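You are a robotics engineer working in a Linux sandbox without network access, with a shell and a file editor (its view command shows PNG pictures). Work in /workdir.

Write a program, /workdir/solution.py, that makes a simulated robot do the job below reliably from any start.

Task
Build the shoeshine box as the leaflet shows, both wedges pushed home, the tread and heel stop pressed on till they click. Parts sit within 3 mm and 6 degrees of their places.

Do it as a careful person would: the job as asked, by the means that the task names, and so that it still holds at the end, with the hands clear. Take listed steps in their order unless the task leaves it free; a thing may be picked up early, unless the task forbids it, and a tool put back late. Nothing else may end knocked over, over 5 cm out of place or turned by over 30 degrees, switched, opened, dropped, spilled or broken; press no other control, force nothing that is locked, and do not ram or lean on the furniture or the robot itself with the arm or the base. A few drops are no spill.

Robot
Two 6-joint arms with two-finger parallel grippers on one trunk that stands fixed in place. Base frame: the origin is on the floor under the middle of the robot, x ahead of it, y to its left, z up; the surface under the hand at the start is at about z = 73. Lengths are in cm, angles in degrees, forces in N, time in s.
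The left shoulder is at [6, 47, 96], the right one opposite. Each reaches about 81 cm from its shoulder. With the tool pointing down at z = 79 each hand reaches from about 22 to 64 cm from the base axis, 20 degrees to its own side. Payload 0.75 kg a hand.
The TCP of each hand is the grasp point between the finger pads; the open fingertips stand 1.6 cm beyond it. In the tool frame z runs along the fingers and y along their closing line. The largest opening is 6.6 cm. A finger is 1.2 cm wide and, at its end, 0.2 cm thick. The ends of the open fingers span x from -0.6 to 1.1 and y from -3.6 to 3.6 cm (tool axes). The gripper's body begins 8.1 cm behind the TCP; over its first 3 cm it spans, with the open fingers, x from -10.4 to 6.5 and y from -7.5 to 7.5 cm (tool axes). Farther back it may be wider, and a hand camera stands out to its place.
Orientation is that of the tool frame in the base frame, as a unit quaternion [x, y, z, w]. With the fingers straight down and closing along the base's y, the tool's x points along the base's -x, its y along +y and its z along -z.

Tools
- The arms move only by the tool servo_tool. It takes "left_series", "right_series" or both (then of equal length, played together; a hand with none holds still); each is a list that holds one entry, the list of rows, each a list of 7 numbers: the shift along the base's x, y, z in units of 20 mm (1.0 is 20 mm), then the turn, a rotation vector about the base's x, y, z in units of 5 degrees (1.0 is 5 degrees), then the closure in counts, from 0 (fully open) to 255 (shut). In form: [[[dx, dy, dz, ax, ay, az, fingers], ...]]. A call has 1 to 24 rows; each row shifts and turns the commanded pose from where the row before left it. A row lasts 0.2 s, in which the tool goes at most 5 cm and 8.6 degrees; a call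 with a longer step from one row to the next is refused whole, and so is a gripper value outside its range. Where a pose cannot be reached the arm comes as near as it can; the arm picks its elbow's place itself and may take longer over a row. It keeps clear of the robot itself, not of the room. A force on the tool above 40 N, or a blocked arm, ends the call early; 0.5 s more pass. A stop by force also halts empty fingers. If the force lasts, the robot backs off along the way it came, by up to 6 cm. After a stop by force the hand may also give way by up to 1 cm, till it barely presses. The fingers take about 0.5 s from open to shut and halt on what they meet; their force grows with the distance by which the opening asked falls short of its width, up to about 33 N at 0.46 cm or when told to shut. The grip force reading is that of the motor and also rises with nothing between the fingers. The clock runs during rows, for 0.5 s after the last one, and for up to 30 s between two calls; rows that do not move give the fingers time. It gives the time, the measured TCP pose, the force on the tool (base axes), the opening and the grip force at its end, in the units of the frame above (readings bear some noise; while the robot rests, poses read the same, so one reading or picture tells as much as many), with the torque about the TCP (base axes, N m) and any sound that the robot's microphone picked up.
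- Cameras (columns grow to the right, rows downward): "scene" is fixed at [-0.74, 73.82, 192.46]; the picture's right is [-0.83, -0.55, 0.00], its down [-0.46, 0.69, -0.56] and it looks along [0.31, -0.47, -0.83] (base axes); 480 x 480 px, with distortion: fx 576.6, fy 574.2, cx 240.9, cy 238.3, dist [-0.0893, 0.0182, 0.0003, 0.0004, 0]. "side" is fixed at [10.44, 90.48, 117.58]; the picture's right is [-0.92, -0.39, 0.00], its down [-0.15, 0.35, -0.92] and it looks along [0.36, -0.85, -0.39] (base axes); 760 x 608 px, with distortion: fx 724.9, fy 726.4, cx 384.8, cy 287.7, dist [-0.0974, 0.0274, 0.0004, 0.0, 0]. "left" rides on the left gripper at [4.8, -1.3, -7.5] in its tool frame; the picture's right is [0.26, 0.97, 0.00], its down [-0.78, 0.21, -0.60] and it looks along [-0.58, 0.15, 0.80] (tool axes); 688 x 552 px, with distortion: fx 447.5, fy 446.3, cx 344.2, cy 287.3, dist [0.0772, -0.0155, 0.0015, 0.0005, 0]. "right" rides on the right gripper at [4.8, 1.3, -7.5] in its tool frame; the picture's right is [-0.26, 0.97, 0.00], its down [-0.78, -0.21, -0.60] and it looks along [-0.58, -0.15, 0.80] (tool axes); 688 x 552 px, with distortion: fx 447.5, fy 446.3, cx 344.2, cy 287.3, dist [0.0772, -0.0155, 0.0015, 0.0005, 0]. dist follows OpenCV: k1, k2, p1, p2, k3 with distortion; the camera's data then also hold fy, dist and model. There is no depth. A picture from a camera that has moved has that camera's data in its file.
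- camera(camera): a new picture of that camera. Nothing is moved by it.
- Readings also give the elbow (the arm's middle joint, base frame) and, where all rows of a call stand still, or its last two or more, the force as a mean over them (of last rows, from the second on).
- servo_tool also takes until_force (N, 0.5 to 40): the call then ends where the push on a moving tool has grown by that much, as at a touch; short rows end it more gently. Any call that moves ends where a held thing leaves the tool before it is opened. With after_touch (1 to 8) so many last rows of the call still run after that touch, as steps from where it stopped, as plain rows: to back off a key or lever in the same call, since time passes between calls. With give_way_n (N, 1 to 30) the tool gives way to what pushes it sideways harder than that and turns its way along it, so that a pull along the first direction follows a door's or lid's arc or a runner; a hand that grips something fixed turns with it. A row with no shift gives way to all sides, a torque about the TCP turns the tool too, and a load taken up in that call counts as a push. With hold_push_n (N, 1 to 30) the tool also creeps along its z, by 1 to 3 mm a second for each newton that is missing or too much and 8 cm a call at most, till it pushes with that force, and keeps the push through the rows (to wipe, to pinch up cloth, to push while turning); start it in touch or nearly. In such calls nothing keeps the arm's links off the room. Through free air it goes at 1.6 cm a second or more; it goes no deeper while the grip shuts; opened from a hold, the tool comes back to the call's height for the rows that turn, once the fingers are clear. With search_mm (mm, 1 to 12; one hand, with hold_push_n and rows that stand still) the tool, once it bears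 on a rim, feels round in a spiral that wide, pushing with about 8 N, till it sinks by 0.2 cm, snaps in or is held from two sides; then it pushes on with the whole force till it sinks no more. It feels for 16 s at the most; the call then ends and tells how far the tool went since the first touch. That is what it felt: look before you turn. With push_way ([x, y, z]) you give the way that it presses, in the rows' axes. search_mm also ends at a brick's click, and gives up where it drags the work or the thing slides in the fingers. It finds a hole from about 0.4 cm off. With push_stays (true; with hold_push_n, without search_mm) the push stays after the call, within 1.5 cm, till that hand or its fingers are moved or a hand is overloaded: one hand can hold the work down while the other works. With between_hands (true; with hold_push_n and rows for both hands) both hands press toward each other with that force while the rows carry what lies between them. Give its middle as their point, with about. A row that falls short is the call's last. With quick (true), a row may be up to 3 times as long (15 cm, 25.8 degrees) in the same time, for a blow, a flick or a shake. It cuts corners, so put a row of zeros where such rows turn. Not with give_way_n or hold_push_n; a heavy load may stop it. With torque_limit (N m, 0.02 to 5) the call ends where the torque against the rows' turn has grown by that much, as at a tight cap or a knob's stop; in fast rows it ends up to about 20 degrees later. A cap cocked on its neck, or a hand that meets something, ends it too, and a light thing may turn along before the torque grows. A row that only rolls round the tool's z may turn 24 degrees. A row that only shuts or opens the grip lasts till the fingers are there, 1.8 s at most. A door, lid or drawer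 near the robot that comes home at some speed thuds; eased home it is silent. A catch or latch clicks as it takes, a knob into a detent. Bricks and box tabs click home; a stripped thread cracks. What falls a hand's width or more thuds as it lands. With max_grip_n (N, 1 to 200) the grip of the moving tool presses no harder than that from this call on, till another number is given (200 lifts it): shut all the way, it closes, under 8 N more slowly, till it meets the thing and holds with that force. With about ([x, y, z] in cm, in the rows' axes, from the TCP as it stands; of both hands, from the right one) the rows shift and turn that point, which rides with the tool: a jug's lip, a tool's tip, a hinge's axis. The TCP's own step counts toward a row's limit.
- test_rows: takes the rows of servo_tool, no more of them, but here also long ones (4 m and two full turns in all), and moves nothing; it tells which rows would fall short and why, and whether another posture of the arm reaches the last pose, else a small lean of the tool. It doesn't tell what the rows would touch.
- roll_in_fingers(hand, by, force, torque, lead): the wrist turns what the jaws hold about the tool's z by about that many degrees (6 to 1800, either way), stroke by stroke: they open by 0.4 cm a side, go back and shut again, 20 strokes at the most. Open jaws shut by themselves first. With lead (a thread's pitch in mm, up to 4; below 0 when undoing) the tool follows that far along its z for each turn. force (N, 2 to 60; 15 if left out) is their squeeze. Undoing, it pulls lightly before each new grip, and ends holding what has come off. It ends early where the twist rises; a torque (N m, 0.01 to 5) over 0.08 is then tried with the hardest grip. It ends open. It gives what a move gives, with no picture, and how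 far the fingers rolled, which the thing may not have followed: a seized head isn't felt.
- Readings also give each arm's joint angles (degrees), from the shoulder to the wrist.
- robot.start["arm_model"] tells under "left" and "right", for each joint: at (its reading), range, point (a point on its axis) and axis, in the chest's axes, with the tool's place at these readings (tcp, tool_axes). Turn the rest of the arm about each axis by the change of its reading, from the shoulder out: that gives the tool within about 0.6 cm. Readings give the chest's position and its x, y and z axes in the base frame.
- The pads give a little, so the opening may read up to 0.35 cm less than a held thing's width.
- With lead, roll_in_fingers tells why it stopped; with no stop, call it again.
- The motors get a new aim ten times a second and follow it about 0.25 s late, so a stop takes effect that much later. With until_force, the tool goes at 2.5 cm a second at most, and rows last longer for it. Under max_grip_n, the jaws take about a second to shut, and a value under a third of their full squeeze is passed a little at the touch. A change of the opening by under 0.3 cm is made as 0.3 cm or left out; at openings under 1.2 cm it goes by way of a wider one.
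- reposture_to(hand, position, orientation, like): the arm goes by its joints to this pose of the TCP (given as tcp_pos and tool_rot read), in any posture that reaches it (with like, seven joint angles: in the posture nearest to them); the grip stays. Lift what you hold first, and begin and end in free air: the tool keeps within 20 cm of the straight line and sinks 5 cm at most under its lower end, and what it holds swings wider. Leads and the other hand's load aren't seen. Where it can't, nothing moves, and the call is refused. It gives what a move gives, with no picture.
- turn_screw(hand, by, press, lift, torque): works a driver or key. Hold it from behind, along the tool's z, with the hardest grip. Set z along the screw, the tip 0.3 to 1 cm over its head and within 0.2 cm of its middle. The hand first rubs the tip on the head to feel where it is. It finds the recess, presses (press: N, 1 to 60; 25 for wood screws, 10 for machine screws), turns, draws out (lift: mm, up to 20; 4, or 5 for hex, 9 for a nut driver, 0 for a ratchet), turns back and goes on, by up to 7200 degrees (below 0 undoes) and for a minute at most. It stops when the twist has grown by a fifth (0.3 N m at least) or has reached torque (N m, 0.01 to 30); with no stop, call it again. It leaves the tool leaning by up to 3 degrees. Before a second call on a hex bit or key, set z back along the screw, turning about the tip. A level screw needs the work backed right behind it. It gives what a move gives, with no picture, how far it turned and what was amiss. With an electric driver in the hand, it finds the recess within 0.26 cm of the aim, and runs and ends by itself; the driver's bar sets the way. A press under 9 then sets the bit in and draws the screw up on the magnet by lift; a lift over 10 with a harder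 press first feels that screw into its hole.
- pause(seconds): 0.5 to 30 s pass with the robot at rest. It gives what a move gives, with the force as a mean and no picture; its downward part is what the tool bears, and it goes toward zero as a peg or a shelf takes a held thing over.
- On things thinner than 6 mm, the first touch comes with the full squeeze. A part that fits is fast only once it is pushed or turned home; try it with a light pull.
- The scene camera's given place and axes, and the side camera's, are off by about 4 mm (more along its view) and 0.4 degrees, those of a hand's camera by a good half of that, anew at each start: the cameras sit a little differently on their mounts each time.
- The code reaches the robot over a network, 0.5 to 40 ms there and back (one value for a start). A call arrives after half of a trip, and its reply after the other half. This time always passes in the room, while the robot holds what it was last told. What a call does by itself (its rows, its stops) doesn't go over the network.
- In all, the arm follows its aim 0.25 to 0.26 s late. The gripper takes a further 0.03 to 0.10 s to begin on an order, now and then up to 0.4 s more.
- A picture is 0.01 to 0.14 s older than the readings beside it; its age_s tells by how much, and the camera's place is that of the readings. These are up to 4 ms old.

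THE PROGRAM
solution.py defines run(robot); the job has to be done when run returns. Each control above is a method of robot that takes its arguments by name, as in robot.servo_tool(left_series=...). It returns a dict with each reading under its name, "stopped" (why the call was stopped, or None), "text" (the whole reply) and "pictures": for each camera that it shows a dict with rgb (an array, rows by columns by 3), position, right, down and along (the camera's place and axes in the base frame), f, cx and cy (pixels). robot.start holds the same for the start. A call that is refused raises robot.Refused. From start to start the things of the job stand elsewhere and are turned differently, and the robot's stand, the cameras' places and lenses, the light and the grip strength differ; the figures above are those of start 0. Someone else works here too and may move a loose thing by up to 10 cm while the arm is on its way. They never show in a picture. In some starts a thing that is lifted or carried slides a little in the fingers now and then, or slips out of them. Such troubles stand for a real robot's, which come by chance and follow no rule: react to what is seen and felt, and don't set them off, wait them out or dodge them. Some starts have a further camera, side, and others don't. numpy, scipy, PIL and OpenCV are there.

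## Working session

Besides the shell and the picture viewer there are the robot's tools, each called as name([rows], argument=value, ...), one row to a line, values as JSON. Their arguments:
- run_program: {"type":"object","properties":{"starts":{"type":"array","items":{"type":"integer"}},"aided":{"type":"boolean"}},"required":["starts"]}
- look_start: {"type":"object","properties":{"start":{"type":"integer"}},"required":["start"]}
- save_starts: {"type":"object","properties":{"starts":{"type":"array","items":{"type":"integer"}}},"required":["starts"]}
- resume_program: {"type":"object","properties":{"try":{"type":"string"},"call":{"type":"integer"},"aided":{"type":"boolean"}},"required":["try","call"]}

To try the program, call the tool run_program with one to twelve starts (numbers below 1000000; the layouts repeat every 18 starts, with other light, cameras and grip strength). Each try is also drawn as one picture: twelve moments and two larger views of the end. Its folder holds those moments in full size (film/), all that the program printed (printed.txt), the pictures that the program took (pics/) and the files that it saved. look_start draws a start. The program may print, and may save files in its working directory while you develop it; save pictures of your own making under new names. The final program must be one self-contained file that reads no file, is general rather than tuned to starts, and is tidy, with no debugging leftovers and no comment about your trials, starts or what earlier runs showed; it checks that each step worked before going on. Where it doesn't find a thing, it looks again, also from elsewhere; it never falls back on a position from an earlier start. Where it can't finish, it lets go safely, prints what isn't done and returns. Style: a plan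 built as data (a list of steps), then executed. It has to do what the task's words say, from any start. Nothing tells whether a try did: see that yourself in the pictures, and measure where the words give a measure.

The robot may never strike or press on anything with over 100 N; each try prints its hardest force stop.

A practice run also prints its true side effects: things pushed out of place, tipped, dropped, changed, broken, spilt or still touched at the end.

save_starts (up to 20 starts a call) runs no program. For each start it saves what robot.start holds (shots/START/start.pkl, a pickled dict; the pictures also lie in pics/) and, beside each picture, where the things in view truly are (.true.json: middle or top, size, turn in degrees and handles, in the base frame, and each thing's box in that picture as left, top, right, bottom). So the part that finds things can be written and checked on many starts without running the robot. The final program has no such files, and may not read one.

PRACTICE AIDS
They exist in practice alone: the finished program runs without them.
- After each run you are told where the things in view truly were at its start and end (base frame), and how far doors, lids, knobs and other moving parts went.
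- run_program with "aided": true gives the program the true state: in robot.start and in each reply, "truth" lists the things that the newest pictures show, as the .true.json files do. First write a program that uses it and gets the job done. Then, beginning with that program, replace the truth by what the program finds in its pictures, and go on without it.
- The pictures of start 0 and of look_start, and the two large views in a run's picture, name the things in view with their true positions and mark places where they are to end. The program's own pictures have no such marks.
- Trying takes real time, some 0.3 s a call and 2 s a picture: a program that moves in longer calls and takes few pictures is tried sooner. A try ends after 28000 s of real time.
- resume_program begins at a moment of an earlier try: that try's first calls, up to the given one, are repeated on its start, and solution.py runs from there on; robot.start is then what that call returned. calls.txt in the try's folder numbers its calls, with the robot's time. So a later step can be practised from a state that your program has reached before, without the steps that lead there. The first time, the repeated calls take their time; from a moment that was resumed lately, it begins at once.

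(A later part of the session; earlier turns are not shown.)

View /tmp/a.png

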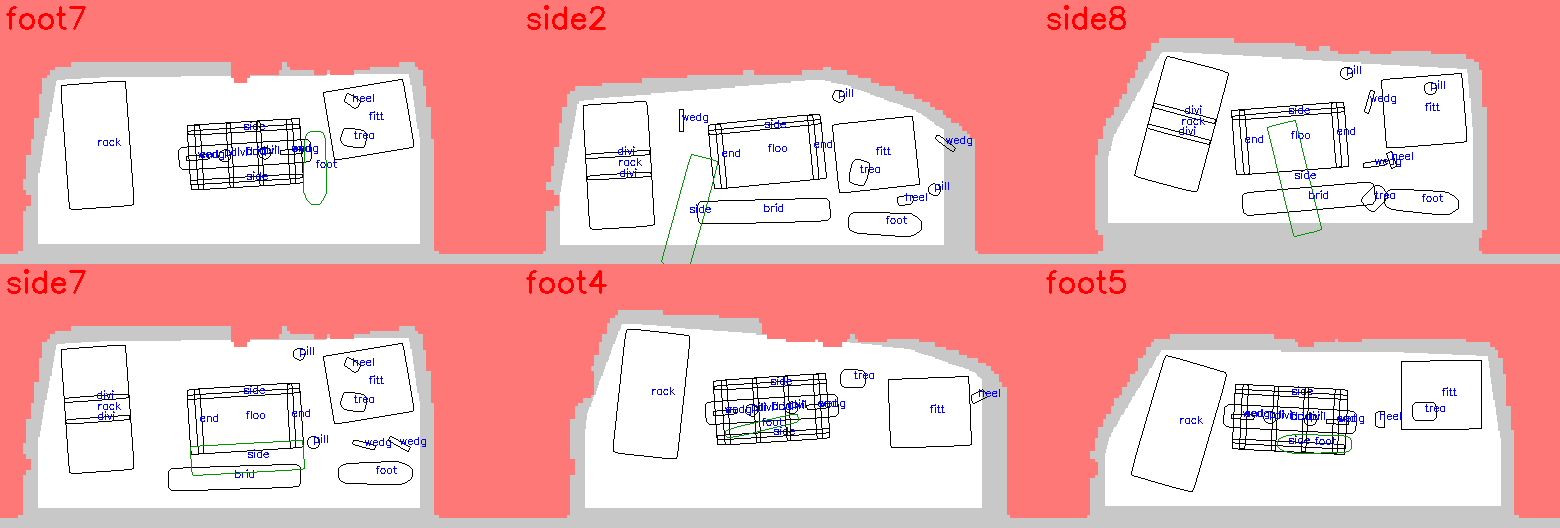

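```bash
cd /workdir; cat > /tmp/e1.py <<'EOF'
exec(open('/tmp/ed.py').read())
sub('40', '''    BRIDGE: grasps(Y, 5.5, spaced((0, -1.5, 1.5, -3, 3), 0, 1), lowest=0.2),
''', '''    BRIDGE: grasps(Y, 5.5, spaced((0, -1.5, 1.5, -3, 3), 0, 1), lowest=0.2) + by_faces(1.4, 2.75, (0, -4, 4)),
''')
sub('40', '''    FOOTREST: grasps(Y, 4.0, [(-1.0, 0, 0, 0)], lowest=0.18),
''', '''    FOOTREST: grasps(Y, 4.0, [(-1.0, 0, 0, 0)], lowest=0.18) + by_faces(1.2, 2.4, (0, -4, 4)),
''')
sub('40', '''GRASPS = {
''', '''def by_faces(thickness, half_width, offsets):
    """Grasps for a flat part that has come to stand on its edge."""
    pads = [(x, -thickness / 2, half_width - 1.2, abs(x) / 2) for x in offsets]
    return laid_over(0, grasps(Y, thickness, pads, leans=LEANS[::2], gap=0.6, cost=8))


GRASPS = {
''')
sub('55', '''    WEDGE: [(0, 0, 0, 0)] * 4''', '''    **dict.fromkeys((BRIDGE, FOOTREST), [(0, 0, 0, 0)] * 4 + [(0, 55, 0, 6), (0, -55, 0, 6)]),
    WEDGE: [(0, 0, 0, 0)] * 4''')
sub('55', '''    ways = [unit(across * (s, s, 0)) for s in (1, -1)] if part.kind.reach > 5 else turn(Z, np.arange(0, 360, 30)) @ X
''', '''    ways = turn(Z, np.arange(0, 360, 90 if part.kind.reach > 5 else 30)) @ unit(across * (1, 1, 0))
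''')
sub('55', 'gap_between([part], others) - 0.1)', 'gap_between([part], others) - 0.2)')
sub('55', '''            options.append((after + far / 3 + 4 * len(hit), way, far, hit))''', '''            lengthwise = part.kind.reach > 5 and abs(way @ across) < 0.3
            options.append((after + far / 3 + 4 * len(hit) + 4 * lengthwise, way, far, hit))''')
EOF
python /tmp/e1.py; (timeout 570 python /tmp/mc.py "[(k,s) for s in range(12) for k in (WEDGE,HEEL)]" > /tmp/mc1.txt 2>&1 &) ; timeout 570 python /tmp/mc.py "[(BRIDGE,6),(FOOTREST,4),(FOOTREST,5),(FOOTREST,7),(SIDE,2),(SIDE,8)]+[(k,s) for s in range(12) for k in (PILLAR,TREAD)]" > /tmp/mc2.txt 2>&1; while pgrep -f mc.py >/dev/null; do sleep 2; done; cat /tmp/mc1.txt /tmp/mc2.txt | sort | cut -c1-220
```

```text
bridge 6 at [39. -9. 84.] z-axis [ 0.    0.97 -0.25] on ['side', 'divi', 'divi', 'end '] t1+185 (inf|inf), RAKE brid, (inf|inf), RAKE brid, (inf|inf), RAKE brid, (inf|inf), RAKE brid, (inf|inf), RAKE brid, (inf|inf), RAK
footrest 4 at [40.  5. 84.] z-axis [-0.03  0.98  0.18] on ['divi', 'divi', 'end '] t1+1 (inf|inf), FAIL no hand gets at the footrest
footrest 5 at [35. -4. 84.] z-axis [ 0.01  0.78 -0.62] on ['side', 'divi', 'end '] t1+9 (inf|inf), RAKE foot, (inf|25), R:foot 16, R:foot 3
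footrest 7 at [ 38. -14.  74.] z-axis [-0.  0.  1.] on [] t1+6 (inf|inf), RAKE foot, (inf|8), R:foot 4, R:foot 3
heel stop 0 at [45. -9. 90.] z-axis [0.01 0.99 0.11] on ['brid'] t1+42 (inf|inf), RAKE heel, R:heel 2
heel stop 1 at [ 46. -21.  74.] z-axis [ 0. -0. -1.] on [] t0+3 (inf|15), R:heel 8, R:heel 5
heel stop 10 at [ 36. -12.  81.] z-axis [-0.97 -0.25  0.06] on ['side', 'end '] t1+13 (inf|inf), FAIL no hand gets at the heel stop
heel stop 11 at [ 51. -24.  75.] z-axis [-0.    0.99  0.11] on ['fitt'] t0+0 R:heel 4
heel stop 2 at [30. -5. 74.] z-axis [ 0.   -1.    0.05] on [] t0+10 (inf|11), R:heel 4, R:heel 5
heel stop 3 at [ 28. -18.  74.] z-axis [ 0.  0. -1.] on [] t0+3 (inf|12), R:heel 5, R:heel 5
heel stop 4 at [41. -6. 75.] z-axis [ 0. -1. -0.] on ['floo'] t1+7 (inf|inf), FAIL no hand gets at the heel stop
heel stop 5 at [35. -9. 82.] z-axis [ 0.02 -0.15  0.99] on ['side', 'end '] t1+0 R:heel 1
heel stop 6 at [ 48. -35.  75.] z-axis [-0.  1.  0.] on ['fitt'] t0+0 R:heel 5
heel stop 7 at [ 47. -12.  74.] z-axis [-0.    1.    0.02] on [] t1+5 (inf|14), R:heel 9, R:heel 5
heel stop 8 at [ 38. -21.  74.] z-axis [-0.    0.99  0.12] on [] t0+0 R:heel 7
heel stop 9 at [ 40. -15.  90.] z-axis [-0.    1.    0.04] on ['brid'] t1+0 R:heel 3
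pillar 0 at [ 39. -29.  74.] z-axis [-0.1  1.   0. ] on ['fitt'] t0+127 (inf|inf), RAKE pill, R:pill 5
pillar 1 at [48. -2. 91.] z-axis [ 0.63 -0.78 -0.  ] on ['brid'] t1+2 R:pill 5
pillar 2 at [ 34. -35.  76.] z-axis [-0.85  0.49  0.18] on ['fitt'] t1+1 R:pill 3
pillar 3 at [ 61. -29.  75.] z-axis [-0.64 -0.57 -0.51] on ['fitt'] t0+1 R:pill 3
pillar 4 at [ 55. -14.  74.] z-axis [-0.97  0.24  0.  ] on ['trea'] t1+1 R:pill 7
pillar 5 at [38. -5. 91.] z-axis [ 0.27  0.94 -0.19] on ['brid'] t1+1 L:pill 4
pillar 6 at [ 40. -18.  91.] z-axis [ 0.22 -0.98 -0.01] on ['brid', 'wedg'] t1+2 R:pill 6
pillar 7 at [42. -5. 92.] z-axis [-0.02  0.97 -0.26] on ['end ', 'brid', 'wedg'] t1+2 R:pill 8
pillar 8 at [42. -5. 76.] z-axis [-0.99 -0.11 -0.01] on ['side', 'floo'] t1+30 (inf|inf), FAIL no hand gets at the pillar
side board 2 at [27. 23. 74.] z-axis [-0.    0.96 -0.29] on ['floo'] t1+19 (inf|inf), [inf], RAKE side, (inf|inf), [inf], RAKE side, (inf|inf), [22], L:side 22, RELAY
side board 8 at [35.  1. 75.] z-axis [0.03 1.   0.  ] on ['floo', 'brid'] t1+12 (inf|inf), [inf], RAKE side top, (inf|inf), [25], L:side 25, RELAY
tread 0 at [40.  8. 82.] z-axis [0.08 0.06 0.99] on ['side', 'divi'] t1+0 L:trea 4
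tread 1 at [ 52. -16.  77.] z-axis [0.97 0.23 0.05] on ['end ', 'floo'] t1+8 (inf|inf), RAKE trea, R:trea 8
tread 2 at [ 36. -15.  75.] z-axis [0.25 0.23 0.94] on ['fitt'] t1+0 R:trea 14
tread 3 at [ 40. -21.  74.] z-axis [ 0.   -0.01 -1.  ] on ['fitt', 'heel'] t1+21 (inf|27), R:heel 4, (inf|16), R:trea 10, R:trea 6
tread 4 at [43. 11. 95.] z-axis [-0.01 -0.01 -1.  ] on ['foot'] t1+0 L:trea 5
tread 5 at [37. -0. 82.] z-axis [-0.   -0.01 -1.  ] on ['side', 'divi'] t1+105 (inf|inf), RAKE trea, (inf|24), R:trea 19, R:trea 5
tread 6 at [ 51. -23.  74.] z-axis [ 0.    0.01 -1.  ] on [] t0+0 R:trea 13
tread 7 at [44. -4. 95.] z-axis [-0.02  0.   -1.  ] on ['foot'] t1+0 L:trea 7
tread 8 at [ 43. -20.  75.] z-axis [-0.2  -0.19 -0.96] on ['fitt', 'heel'] t1+2 (inf|21), R:trea 14, R:trea 7
wedge 0 at [ 48. -22.  74.] z-axis [-0.27  0.96 -0.03] on ['heel'] t1+2 (inf|26), R:wedg 19, R:wedg 4
wedge 1 at [48.  5. 90.] z-axis [ 0.   -1.   -0.01] on ['brid'] t1+3 (inf|21), L:wedg 14, L:wedg 4
wedge 10 at [ 46. -47.  75.] z-axis [ 0.07 -0.03 -1.  ] on ['fitt'] t0+20 (inf|75), R:wedg 15, (inf|28), R:wedg 17, R:wedg 6
wedge 11 at [40. 18. 90.] z-axis [-0.09 -0.07  0.99] on ['brid'] t1+0 L:wedg 3
wedge 2 at [ 43. -39.  73.] z-axis [-0.01  1.   -0.02] on [] t0+21 (inf|44), R:wedg 9, (inf|21), R:wedg 14, R:wedg 4
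wedge 3 at [ 41. -34.  74.] z-axis [0.29 0.96 0.01] on ['fitt'] t0+1 (inf|26), R:wedg 18, R:wedg 4
wedge 4 at [ 38. -21.  73.] z-axis [-0.14  0.   -0.99] on [] t0+51 (inf|80), R:wedg 17, (inf|68), R:wedg 13, (inf|43), L:wedg 8, (inf|21), L:wedg 13, R:wedg 5
wedge 5 at [ 39. -15.  73.] z-axis [-0.01  1.   -0.03] on [] t0+38 (inf|inf), RAKE wedg, (inf|47), R:wedg 8, (inf|22), R:wedg 14, R:wedg 4
wedge 6 at [ 40. -11.  90.] z-axis [ 0.   -1.   -0.02] on ['brid'] t0+1 (inf|27), R:wedg 19, L:wedg 4
wedge 7 at [ 40. -15.  73.] z-axis [-0.01 -1.   -0.05] on [] t1+41 (inf|inf), (inf|1), R:pill 0, (inf|78), R:wedg 13, (inf|20), R:wedg 14, R:wedg 3
wedge 8 at [ 42. -13.  74.] z-axis [-0.   -0.93  0.36] on ['floo'] t0+23 (inf|inf), FAIL no hand gets at the wedge
wedge 9 at [49. -5. 82.] z-axis [-0.05 -0.09 -0.99] on ['divi'] t0+120 (inf|inf), RAKE wedg, (inf|inf), RAKE wedg, (inf|inf), RAKE wedg, (inf|inf), RAKE wedg, (inf|inf), RAKE wedg, (inf|inf), RAKE wedg, (inf|inf), RAKE w
```

```bash
cd /workdir && wc -l src/* && timeout 100 python dev/final.py; ls runs | tail -5
```

```text
   174 src/00_geometry.py
   193 src/10_parts.py
    69 src/15_body.py
   383 src/20_vision.py
   388 src/25_finding.py
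   167 src/30_motion.py
   344 src/40_planning.py
   346 src/50_workshop.py
   374 src/55_making_room.py
   470 src/60_assembly.py
    97 src/65_pressing.py
    79 src/70_plan.py
  3084 total
unused attr missing
153117 bytes 3051 lines; over 120: 1 over 130: 0
028_start87
028_start88
028_start89
028_start90
028_start91
```

```bash
cd /workdir && cat dev/b.sh; cat dev/drop.py; cat dev/main.py; cat dev/hooks.py; cat /tmp/dryall.sh
```

```text
# usage: b.sh "python statements for /tmp/opt.py"
cd /workdir; echo -e "$1" > /tmp/opt.py; python dev/build.py dev/logw.py dev/hooks.py dev/main.py /tmp/opt.py
_START=int(os.getcwd().split('start')[-1]); _R=np.random.default_rng(_START)
_DROPS=[globals()[k] for k in DROPS.get(_START,'').split()]
_follow=Rig.follow
def _dropping(self,arm,path,dwell=0):
    if arm.held and arm.held.seat is None and arm.held.kind in _DROPS and dwell==1 and len(path)>10:
        _DROPS.remove(arm.held.kind); k=int(len(path)*_R.uniform(0.1,0.85))+1
        _follow(self,arm,path[:k]); note('DROP',arm.held.kind.name,k,len(path),arm.held.middle)
        self.grip(arm,min(arm.opening+2.5,6.6)); self.play({arm:[arm.aim]*4}); self.grip(arm,0); self.play({arm:[arm.aim]*2})
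        arm.aim,arm.adrift=arm.nominal.forward(arm.q),True
        raise Trouble('test drop')
    return _follow(self,arm,path,dwell)
Rig.follow=_dropping
_Workshop=Workshop
def run(robot):
    shop,label=begin(robot,globals().get('RESUME'))
    try:
        execute(shop); checkpoint(shop,'end')
        withdraw(shop)
        import resource; print('rss',resource.getrusage(0).ru_maxrss//1024,'NOT DONE',[s.name for s in PLAN if not s.done(shop)])
    except Exception: traceback.print_exc(file=sys.stdout)
import types, io, os, traceback
NAMES={'box floor':FLOOR,'red side board':SIDE,'divider':DIVIDER,'end board':END,'bridge board':BRIDGE,'red wedge':WEDGE,'pillar':PILLAR,'footrest':FOOTREST,'brass heel stop':HEEL,'rubber tread':TREAD,'board stand':RACK,'fittings board':TRAY}
def true_things(truth):
    out=[]
    for t in truth:
        k=NAMES.get(t['name'])
        if k is None: continue
        R=turn(Z,t['yaw']+180*(k is WEDGE))@(turn(Z,90)@turn(X,t['tilt']) if k is HEEL else np.eye(3)); p=np.array(t['centre'])-R@k.middle
        if k in(RACK,TRAY): p=np.r_[t['centre'][:2],73]
        out.append(Thing(k,frame(R,p))); out[-1].truth=t
    return out
KINDS={k.name:k for k in list(globals().values()) if isinstance(k,Kind)}
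CLASSES={k:v for k,v in list(globals().items()) if isinstance(v,type) and v.__module__==__name__}
SEATID={id(q):'S%d%s'%(i,k.name) for k,qs in SEATS.items() for i,q in enumerate(qs)}
class P(pickle.Pickler):
    def persistent_id(s,o):
        if isinstance(o,Kind): return 'K'+o.name
        if isinstance(o,Log): return 'R'
        if isinstance(o,np.ndarray) and id(o) in SEATID: return SEATID[id(o)]
        if isinstance(o,type) and CLASSES.get(o.__name__) is o: return 'C'+o.__name__
    def reducer_override(s,o):
        if CLASSES.get(type(o).__name__) is type(o) and not isinstance(o,(Kind,Log)): return (object.__new__,(type(o),),{k:(v if k!='rgb' else np.zeros(v.shape[:2]+(0,),np.uint8)) for k,v in o.__dict__.items() if k not in('reply','open_pixels')})
        return NotImplemented
class U(pickle.Unpickler):
    def persistent_load(s,i): return SEATS[KINDS[i[2:]]][int(i[1])] if i[0]=='S' else KINDS[i[1:]] if i[0]=='K' else CLASSES[i[1:]] if i[0]=='C' else s.robot
LOG=[None]
def note(*w):
    r=LOG[0]; print('%4d'%(r.n if r else 0),*[round(float(a),2) if isinstance(a,(float,np.floating)) else a for a in w])
def checkpoint(shop,label):
    n=LOG[0].n; note('==== checkpoint',label,'clock',shop.rig.reply['clock'],'cpu %.0f'%time.process_time())
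    with open(f'ck{n}.pkl','wb') as f: P(f).dump((shop,label))
def restore(path,robot=None):
    u=U(open(path,'rb')); u.robot=robot; shop,label=u.load(); [a.__dict__.setdefault('tries',0) for a in shop.arms]
    if 'table' not in shop.__dict__:
        shop.table=t=object.__new__(Table); t.white=shop.white; t.edge=min(shop.scene.surroundings.edge,30) if shop.scene.surroundings else 14; t.end=-70
    return shop,label
def begin(robot,resume=None):
    sys.stdout=open('out.txt','w',buffering=1); LOG[0]=r=Log(robot)
    if not resume: return Workshop(r),None
    run,n=resume; shop,label=restore(f'/workdir/runs/{run}/ck{n}.pkl',r); r.n=n; shop.rig.call('pause',seconds=0.5)
    return shop,label
timeout 570 python /tmp/dry.py "$1" > /tmp/d0.txt 2>&1 & timeout 570 python /tmp/dry.py "$2" > /tmp/d1.txt 2>&1; wait; cat /tmp/d0.txt /tmp/d1.txt
```

```bash
cd /workdir && awk 'length>120{print FILENAME": "FNR": "length}' src/*.py; bash /tmp/dryall.sh "[0,4,14]" "[3,12]" | cut -c1-220 | tail -80
```

```text
src/50_workshop.py: 235: 181
src/50_workshop.py: 255: 135
src/55_making_room.py: 60: 238
src/55_making_room.py: 86: 123
src/55_making_room.py: 103: 212
src/60_assembly.py: 187: 140
src/65_pressing.py: 28: 208
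0 t90 site [41.  2.] 91, 9, RAKE brid, (inf|17), R:trea 12, (inf|2), R:pill 0, (inf|3), R:pill 1, (inf|65), R:wedg 4, drag l 0/13, ||, L:end  4, L:end  0, L:side 1, L:side 1, L:divi 2, L:divi 1, L:brid 4, (inf|7), R:wedg
4 t58 site [41.  3.] 91, 7, RAKE brid, site [41.  5.] 91, 8, (inf|7), L:wedg 3, (inf|7), R:trea 1, drag l 0/13, ||, L:end  2, L:end  0, L:side 1, L:side 2, L:divi 1, L:divi 1, L:brid 2, L:wedg 3, R:wedg 3, R:pill 2, R:pi
14 t76 site [41.  5.] 86, 15, RAKE brid top, site [43.  0.] 96, 21, (inf|5), R:trea 0, (inf|12), L:wedg 8, drag l 10/7, site [41.  4.] 91, 7, drag l 0/13, ||, L:end  3, L:end  0, L:side 2, rack 2.3 4.0, RAKE rack, L:side
3 t38 site [46.4 -1. ] 91, 36, (inf|6), R:trea 1, (inf|11), L:brid 5, drag r 1/13, ||, L:end  12, L:end  1, L:side 10, L:side 1, L:divi 8, L:divi 2, L:brid 4, (inf|13), R:wedg 5, L:wedg 9, R:wedg 3, R:pill 2, R:pill 0, R
12 t65 site [41. -3.] 91, 15, (inf|9), R:brid 4, drag r 0/13, ||, L:end  6, L:end  1, L:side 3, L:side 0, L:divi 7, L:divi 1, R:brid 6, (inf|7), R:wedg 4, L:wedg 4, R:wedg 4, R:pill 1, R:pill 0, (inf|8), R:foot 5, R:foot
```

```bash
cd /workdir && cat src/50_workshop.py
```

```text
# ---------------------------------------------------------------- hands and eyes together

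SURVEY = np.array([
    (-25, 5, 95, 10, 110, -30), (25, -15, 120, -45, 65, -105), (45, 0, 115, -60, 65, -110), (60, 5, 100, -45, 45, -110),
    (45, 10, 85, -25, 65, -130), (55, 30, 55, -30, 75, -125), (10, 5, 90, 10, 110, 0), (55, 35, 50, 20, 105, 50),
    (35, 30, 50, 30, 90, 100), (0, -30, 125, 35, 80, 75), (0, 0, 100, 40, 65, 70)], float)
LIFT, STANDOFF, ABOVE_ALL, REACH_UP_THERE = 4.5, 9.0, 107.0, 46.0
FLAT_KINDS = (FLOOR, BRIDGE, TRAY, FOOTREST)
SMALL_KINDS = (TREAD, PILLAR, WEDGE, HEEL)
PART_KINDS = (BRIDGE, FOOTREST, SIDE, DIVIDER, END, *SMALL_KINDS)
SQUASH = {TREAD: 1.5, PILLAR: 0.75}


class Workshop:
    """The robot with what it knows of the table, and its basic skills."""

    def __init__(self, robot):
        self.rig, self.scene = Rig(robot), Scene()
        self.arms = list(self.rig.arms.values())
        self.lens, self.table, self.site, self.reserved, self.rack_drawn = {}, None, None, [], False

    @property
    def box(self):
        return [thing for thing in self.scene.things if thing.seat is not None]

    def built(self, *kinds):
        return [thing for thing in self.box if thing.kind in kinds]

    def loose(self, *kinds):
        return [thing for thing in self.scene.of(*(kinds or PART_KINDS)) if thing.seat is None]

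    def needed(self, kind):
        if not self.loose(kind):
            raise Trouble(f"the {kind.name} is not found")
        return self.loose(kind)

    def go(self, arm, goal, dwell=0, elbow_room=1.5):
        """Goes to joint angles if there is a free way, and says whether there was one."""
        other = self.rig.other(arm)
        free = np.isfinite(goal).all() and ball_gap(bulk(arm, goal), bulk(other, other.q)) > elbow_room
        path = route(self.scene, arm, goal, other) if free else None
        if path is not None:
            self.rig.follow(arm, path, dwell)
            if arm.adrift:
                self.rig.anchor(arm)
        return path is not None

    def move(self, arm, goal, elbow_room):
        """Goes to joint angles, after sending the other arm away if that is near or in the way, and free to go."""
        other = self.rig.other(arm)
        free = not (other.held and other.held.seat is not None)
        if self.go(arm, goal, 1, elbow_room if free else 1.0):
            return
        if not (free and self.go(other, PARK) and self.go(arm, goal, 1)):
            raise Trouble(f"the {arm.side} arm finds no way")

    @contextmanager
    def shunning(self, tool):
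        """Marks a tool pose as one to avoid, if trouble comes of it."""
        try:
            yield
        except Trouble:
            if not any(arm.held and arm.slipped for arm in self.arms):
                self.scene.shunned.append(tool)
            raise

    def travel(self, arm, tool, elbow_room=7.0):
        with self.shunning(tool):
            self.move(arm, arm.solve(tool), elbow_room)

    def park(self, arm):
        if np.abs(arm.q - PARK).max() > 8:
            self.move(arm, PARK, 1.0)

    def picture(self, arm):
        self.lens[arm.side] = self.rig.picture(arm)
        return self.lens[arm.side]

    def first_survey(self):
        """Looks over the table from high up, calibrates the arms on what is seen, and finds the kit."""
        rig, views = self.rig, []
        for arm in self.arms:
            outward = (arm.tool[:3, 3] - arm.linkage.shoulder) * (1, 1, 0)
            inward = -unit(outward) * max(np.linalg.norm(outward) - REACH_UP_THERE, 0)
            rig.slide(arm, shifted(arm.tool, inward + (ABOVE_ALL - arm.tool[2, 3]) * Z), 2)
            rig.follow(arm, stepped(arm, [arm.q, PARK]))
            rig.anchor(arm)
        for arm in self.arms:
            for q in SURVEY:
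                rig.follow(arm, stepped(arm, [arm.q, q]), dwell=2)
                views.append(self.picture(arm))
            rig.follow(arm, stepped(arm, [arm.q, PARK]))
        self.understand(views)

    def understand(self, views):
        calibration, pairs = self.rig.calibration, matched_spots(views)
        calibration.update(calibrate_by_texture(views, pairs))
        for view in views:
            view.calibrate(calibration)
        self.table, known = Table(views), []
        for body in [stocked_rack(), *(lying_ways(kind)[0] for kind in FLAT_KINDS)]:
            for thing, level in zip(find(views, self.table, [body], known) or [], body):
                known.append(Thing(thing.kind, at(*thing.pose[:2, 3], level.pose[2, 3], heading(thing.pose))))
        if len(known) < 8:
            raise Trouble("the kit is not found")
        for width in (12, 6):
            groups = [Group([thing], lying(0.25, 1.0, 0.02, 0.05)) for thing in known if thing.kind.colour]
            fit(views, groups, known, width, width / 12, calibration, most=80)
            for view in views:
                view.calibrate(calibration)
        self.scene.things = known
        self.table.find_rim(views, known)
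        self.find_missing(views)
        self.scene.surroundings = Surroundings(views, pairs, self.scene.things, self.table)

    def find_missing(self, views):
        for kind in dict.fromkeys(FLAT_KINDS + PART_KINDS):
            for _ in range(kind.count - len(self.scene.of(kind))):
                found = find(views, self.table, lying_ways(kind), self.scene.things, kind in PART_KINDS)
                self.scene.things += found or []

    def find_again(self, views, thing, trusted=True):
        """Finds a loose thing in the views and says whether it did. A small one that is not trusted lies elsewhere."""
        kind = thing.kind
        hint, wrong = ([thing], []) if trusted or kind not in SMALL_KINDS else (None, [thing])
        found = find(views, self.table, lying_ways(kind), self.scene.but(thing), kind in PART_KINDS, hint, wrong)
        if found:
            thing.pose = min(found[0].pose @ kind.twins, key=lambda pose: apart(pose, thing.pose)[1])
        return bool(found)

    def find_box(self, views):
        """Finds the box as a whole. Parts that are no longer in it count as loose again."""
        box = self.box
        found = find(views, self.table, [box], self.scene.but(*box), hint=box)
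        for thing, there in zip(box, found or ()):
            thing.pose = there.pose
        groups = [Group([thing], lying(0.08, 0.5, 0.06, 0.4)) for thing in box]
        fit([copy.copy(view) for view in views], groups, self.scene.things, 6, 0.7, most=80)
        note("   stock", [(g.things[0].kind.name, round(float(g.support), 2), int(g.seen)) for g in groups])
        for thing, group in zip(box, groups):
            if thing.kind is not FLOOR and group.support < 0.35 and group.seen > 60:
                thing.seat, thing.home = None, False
        if len(self.box) == 1 and np.greater(apart(self.box[0].pose, self.site), (2, 6)).any():
            self.box[0].seat = None

    def take_stock(self, missing):
        """Looks over the whole table again with the hands that are free, and finds anew whatever has moved."""
        views, dropped = [], []
        for arm in self.arms:
            if arm.held and arm.slipped:
                part, arm.held = arm.held, None
                if part.seat is None:
                    part.pose = at(*part.middle[:2], 0, heading(part.pose)) @ part.kind.resting(np.eye(3))
                    dropped.append(part)
        for arm in self.arms:
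            self.park(arm)
        for arm in self.arms:
            if not arm.held:
                self.rig.grip(arm, WIDEST)
                views += [self.picture(arm) for q in SURVEY if self.go(arm, q, 2)]
                self.park(arm)
        if self.box:
            self.find_box(views)
        resting = self.scene.but(*self.box, *self.scene.of(RACK), *(arm.held for arm in self.arms))
        for thing in sorted(resting, key=lambda thing: (thing is missing or thing in dropped, -thing.kind.reach)):
            if thing in dropped or in_plain_view(views, thing, self.scene.things):
                self.find_again(views, thing, thing is not missing)
        self.find_missing(views)

    def look(self, arm, targets, point, count, views=(), distances=(18, 24, 30), spared=()):
        """Adds pictures from those places that tell most about the targets near a point.

        Room is spared for postures that the other arm is about to take.
        """
        other, views = self.rig.other(arm), list(views)
        if not count:
            return views
        obstacle = np.vstack([bulk(other, q) for q in (other.q, *spared) if np.isfinite(q).all()])
        postures, costs = vantages(self.scene, arm, obstacle, point, distances)
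        some = np.random.default_rng(int(self.rig.reply["clock"])).permutation(len(costs))[:45]
        postures, costs = postures[some], costs[some]

        def told(view):
            return np.array([telling(view, thing, self.scene.things, point) for thing in targets])

        gains = np.array([told(self.lens[arm.side].imagined(
            {arm.side: (q, WIDEST), other.side: (other.q, other.opening)}, self.rig.calibration)) for q in postures])
        known, wanted = np.eye(6) * 25 + sum(map(told, views)), len(views) + count
        for _ in range(min(len(costs), count + 4)):
            doubts = np.trace(np.linalg.inv(known + gains), axis1=-1, axis2=-2)
            best = np.argmin(np.log(doubts).mean(1) + 0.12 * costs)
            costs[best] = np.inf
            if self.go(arm, postures[best], 2):
                self.rig.grip(arm, WIDEST)
                views.append(self.picture(arm))
                known = known + gains[best]
            if len(views) == wanted:
                break
        return views

    def inspect(self, thing, slack=1.5):
        """Looks closely at a loose thing, which may be off by the slack, and learns exactly how it lies.

        If it is not there, the hand looks from farther off, and then closely again where it is.
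        """
        for _ in range(3):
            arm = min((a for a in self.arms if not a.held),
                      key=lambda a: np.linalg.norm(a.linkage.shoulder - thing.middle))
            self.park(self.rig.other(arm))
            before, wide = thing.middle, slack > 2
            distances = np.array([18, 24, 30]) + wide * (6 + 0.6 * thing.kind.reach)
            views = self.look(arm, [thing], before, 4 if slack > 9 else 3, distances=distances)
            if len(views) > 1 and self.find_again(views, thing):
                if np.linalg.norm(thing.middle - before) < min(slack, 4):
                    return
                slack = 1.5
            elif slack > 9:
                break
            else:
                slack = 10
        raise Trouble(f"the {thing.kind.name} is not where it was", thing)

    def measure(self, views, groups, width=12):
        """Fits the groups to the views. What is held is taken to ride with its hand from view to view."""
        for view in views:
            view.calibrate(self.rig.calibration)
            view.drift = {arm.held: view.arms[arm.side].tool @ inverse(arm.tool) for arm in self.arms if arm.held}
        note() if not (before := [group.things[0].pose for group in groups]) else None
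        fit(views, groups, self.scene.things, width)
        for arm in self.arms:
            if arm.held:
                arm.grasp = inverse(arm.tool) @ arm.held.pose
        note("  fit", len(views), *["| %s %d %d %.2f %s" % (g.things[0].kind.name, len(g.things), g.seen, g.support, twist_to(p, g.things[0].pose)) for g, p in zip(groups, before)])

    def in_hand(self, arm, shift=0.2, swing=2.5):
        """How a held part may sit otherwise than thought: least along the jaws, and swung most about them."""
        short = np.clip(5 / arm.held.kind.reach, 0.7, 1.6)
        return Group([arm.held], spread(arm.tool, (shift, 0.05, shift), short * swing * np.array([0.5, 1, 0.5])),
                     carry(arm.tool, PAD))

    def has_moved(self, views, group, wide):
        """If the views bear out badly how a group stands, searches a wide spread for a clearly better pose."""
        things, before = group.things, [thing.pose for thing in group.things]
        best = least = (max(group.support + 0.15, 0.6 if len(views) > 1 else 0.75), frame())
        for motion in scan(views, replace(group, spread=wide), self.scene.things) if group.support < 0.65 else ():
            for thing, pose in zip(things, before):
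                thing.pose = motion @ pose
            trial = replace(group)
            fit([copy.copy(view) for view in views], [trial], self.scene.things)
            best = max(best, (trial.support, things[0].pose @ inverse(before[0])), key=lambda pair: pair[0])
        for thing, pose in zip(things, before):
            thing.pose = best[1] @ pose
        note("  SLID", things[0].kind.name, group.support, best[0], twist_to(before[0], things[0].pose)) if best is not least else None
        return best is not least

    def has_slid(self, arm, views, support):
        """Says whether a held part has slid or swung in the fingers, and learns how it sits then."""
        far = min(0.4 * arm.held.kind.reach, 2)
        slid = self.has_moved(views, replace(self.in_hand(arm, 0.1, 1.2), support=support),
                              spread(arm.tool, (far, 0.04, far), (1, 20, 1)))
        arm.grasp = inverse(arm.tool) @ arm.held.pose
        return slid

    def reach_for(self, arm, thing, grasp):
        """Closes the fingers on a thing, after a last look from just above it."""
        above = backed(thing.pose @ grasp.pose, rise=grasp.rise)
        if not self.scene.room(arm, arm.solve(above), arm.opening, self.scene.things) > 0.5:
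            self.rig.grip(arm, grasp.opening)
        self.travel(arm, above)
        self.close_on(arm, thing, grasp)

    def close_on(self, arm, thing, grasp):
        rig, before = self.rig, thing.pose
        group = Group([thing], lying(0.08, 3 / thing.kind.reach, 0.06, 2 / thing.kind.reach))
        self.measure([self.picture(arm)], [group])
        if group.support < 0.3 and group.seen > 15:
            thing.pose = before
            raise Trouble(f"the {thing.kind.name} is not where it was")
        rig.grip(arm, grasp.opening)
        goal = thing.pose @ grasp.pose
        with self.shunning(goal):
            rig.settle(arm, backed(goal, 2.8, grasp.rise), within=(0.12, 0.12, 0.3))
            rig.settle(arm, backed(goal, 0.5, grasp.rise), within=(0.12, 0.12, 0.2), step=0.7, tries=3)
            rig.settle(arm, goal, within=(0.15, 0.15, 0.1), step=0.4, tries=2)
            note("  at grasp", twist_to(goal, arm.tool))
            rig.grip(arm, 0)
            note("  closed", arm.opening, grasp.width, twist_to(goal, arm.tool))
            arm.grip, arm.squeezed = grasp, arm.opening
            if not -SQUASH.get(thing.kind, 0.45) < arm.opening - grasp.width < 0.25:
                self.let_go(arm)
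                raise Trouble(f"the fingers missed the {thing.kind.name}")
        miss = inverse(arm.tool) @ goal
        squared = frame(spin(spin_of(miss[:3, :3]) * Y), miss[:3, 3] * (1, 0, 1))
        arm.held, arm.grasp, arm.tries = thing, squared @ inverse(grasp.pose), 0

    def take(self, arm, thing, grasp):
        self.reach_for(arm, thing, grasp)
        self.rig.slide(arm, shifted(arm.tool, 1.0 * Z), 0.35)
        self.rig.slide(arm, shifted(arm.tool, (LIFT - 1) * Z), 0.8)
        self.check_grip(arm)

    def hand_over(self, giver, pose, grasp):
        """Holds a part out in a pose, and has the other hand take it with a grasp."""
        rig, part, taker, straight = self.rig, giver.held, self.rig.other(giver), replace(grasp, rise=0.0)
        self.travel(giver, pose @ inverse(giver.grasp))
        self.check_grip(giver)
        views = self.look(taker, [part], carry(part.pose, grasp.pose[:3, 3]), 3, [self.picture(giver)])
        held = self.in_hand(giver)
        self.measure(views, [held])
        if self.has_slid(giver, views, held.support):
            self.measure(views, [self.in_hand(giver, 0.1, 1.2)])
        goal = part.pose @ grasp.pose
        with self.shunning(goal):
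            if not self.go(taker, taker.solve(backed(goal, STANDOFF, 0)), 1, 0.5):
                raise Trouble(f"the {taker.side} arm finds no way")
        rig.slide(taker, backed(goal, rise=0), 0.8)
        self.close_on(taker, part, straight)
        giver.held, taker.grip = None, grasp
        rig.grip(giver, giver.grip.opening)
        rig.slide(giver, backed(giver.tool, STANDOFF, 0), 0.8)
        self.park(giver)

    def check_grip(self, arm):
        if arm.slipped:
            raise Trouble(f"the {arm.held.kind.name} slipped out of the {arm.side} hand")

    def let_go(self, arm):
        arm.held = None
        self.rig.grip(arm, arm.grip.opening)
        self.rig.slide(arm, backed(arm.tool, rise=arm.grip.rise), 0.8)

    def set_down(self, arm, pose):
        part = arm.held
        self.travel(arm, shifted(pose, 3 * Z) @ inverse(arm.grasp))
        self.check_grip(arm)
        views, held = [self.picture(arm)], self.in_hand(arm, 0.1, 2)
        self.measure(views, [held])
        self.has_slid(arm, views, held.support)
        goal = pose @ inverse(arm.grasp)
        with self.shunning(goal):
            self.rig.settle(arm, shifted(goal, 0.6 * Z), within=(0.2, 0.2, 0.15))
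            self.rig.slide(arm, shifted(goal, -0.05 * Z), 0.25)
        part.pose = pose
        self.let_go(arm)
```

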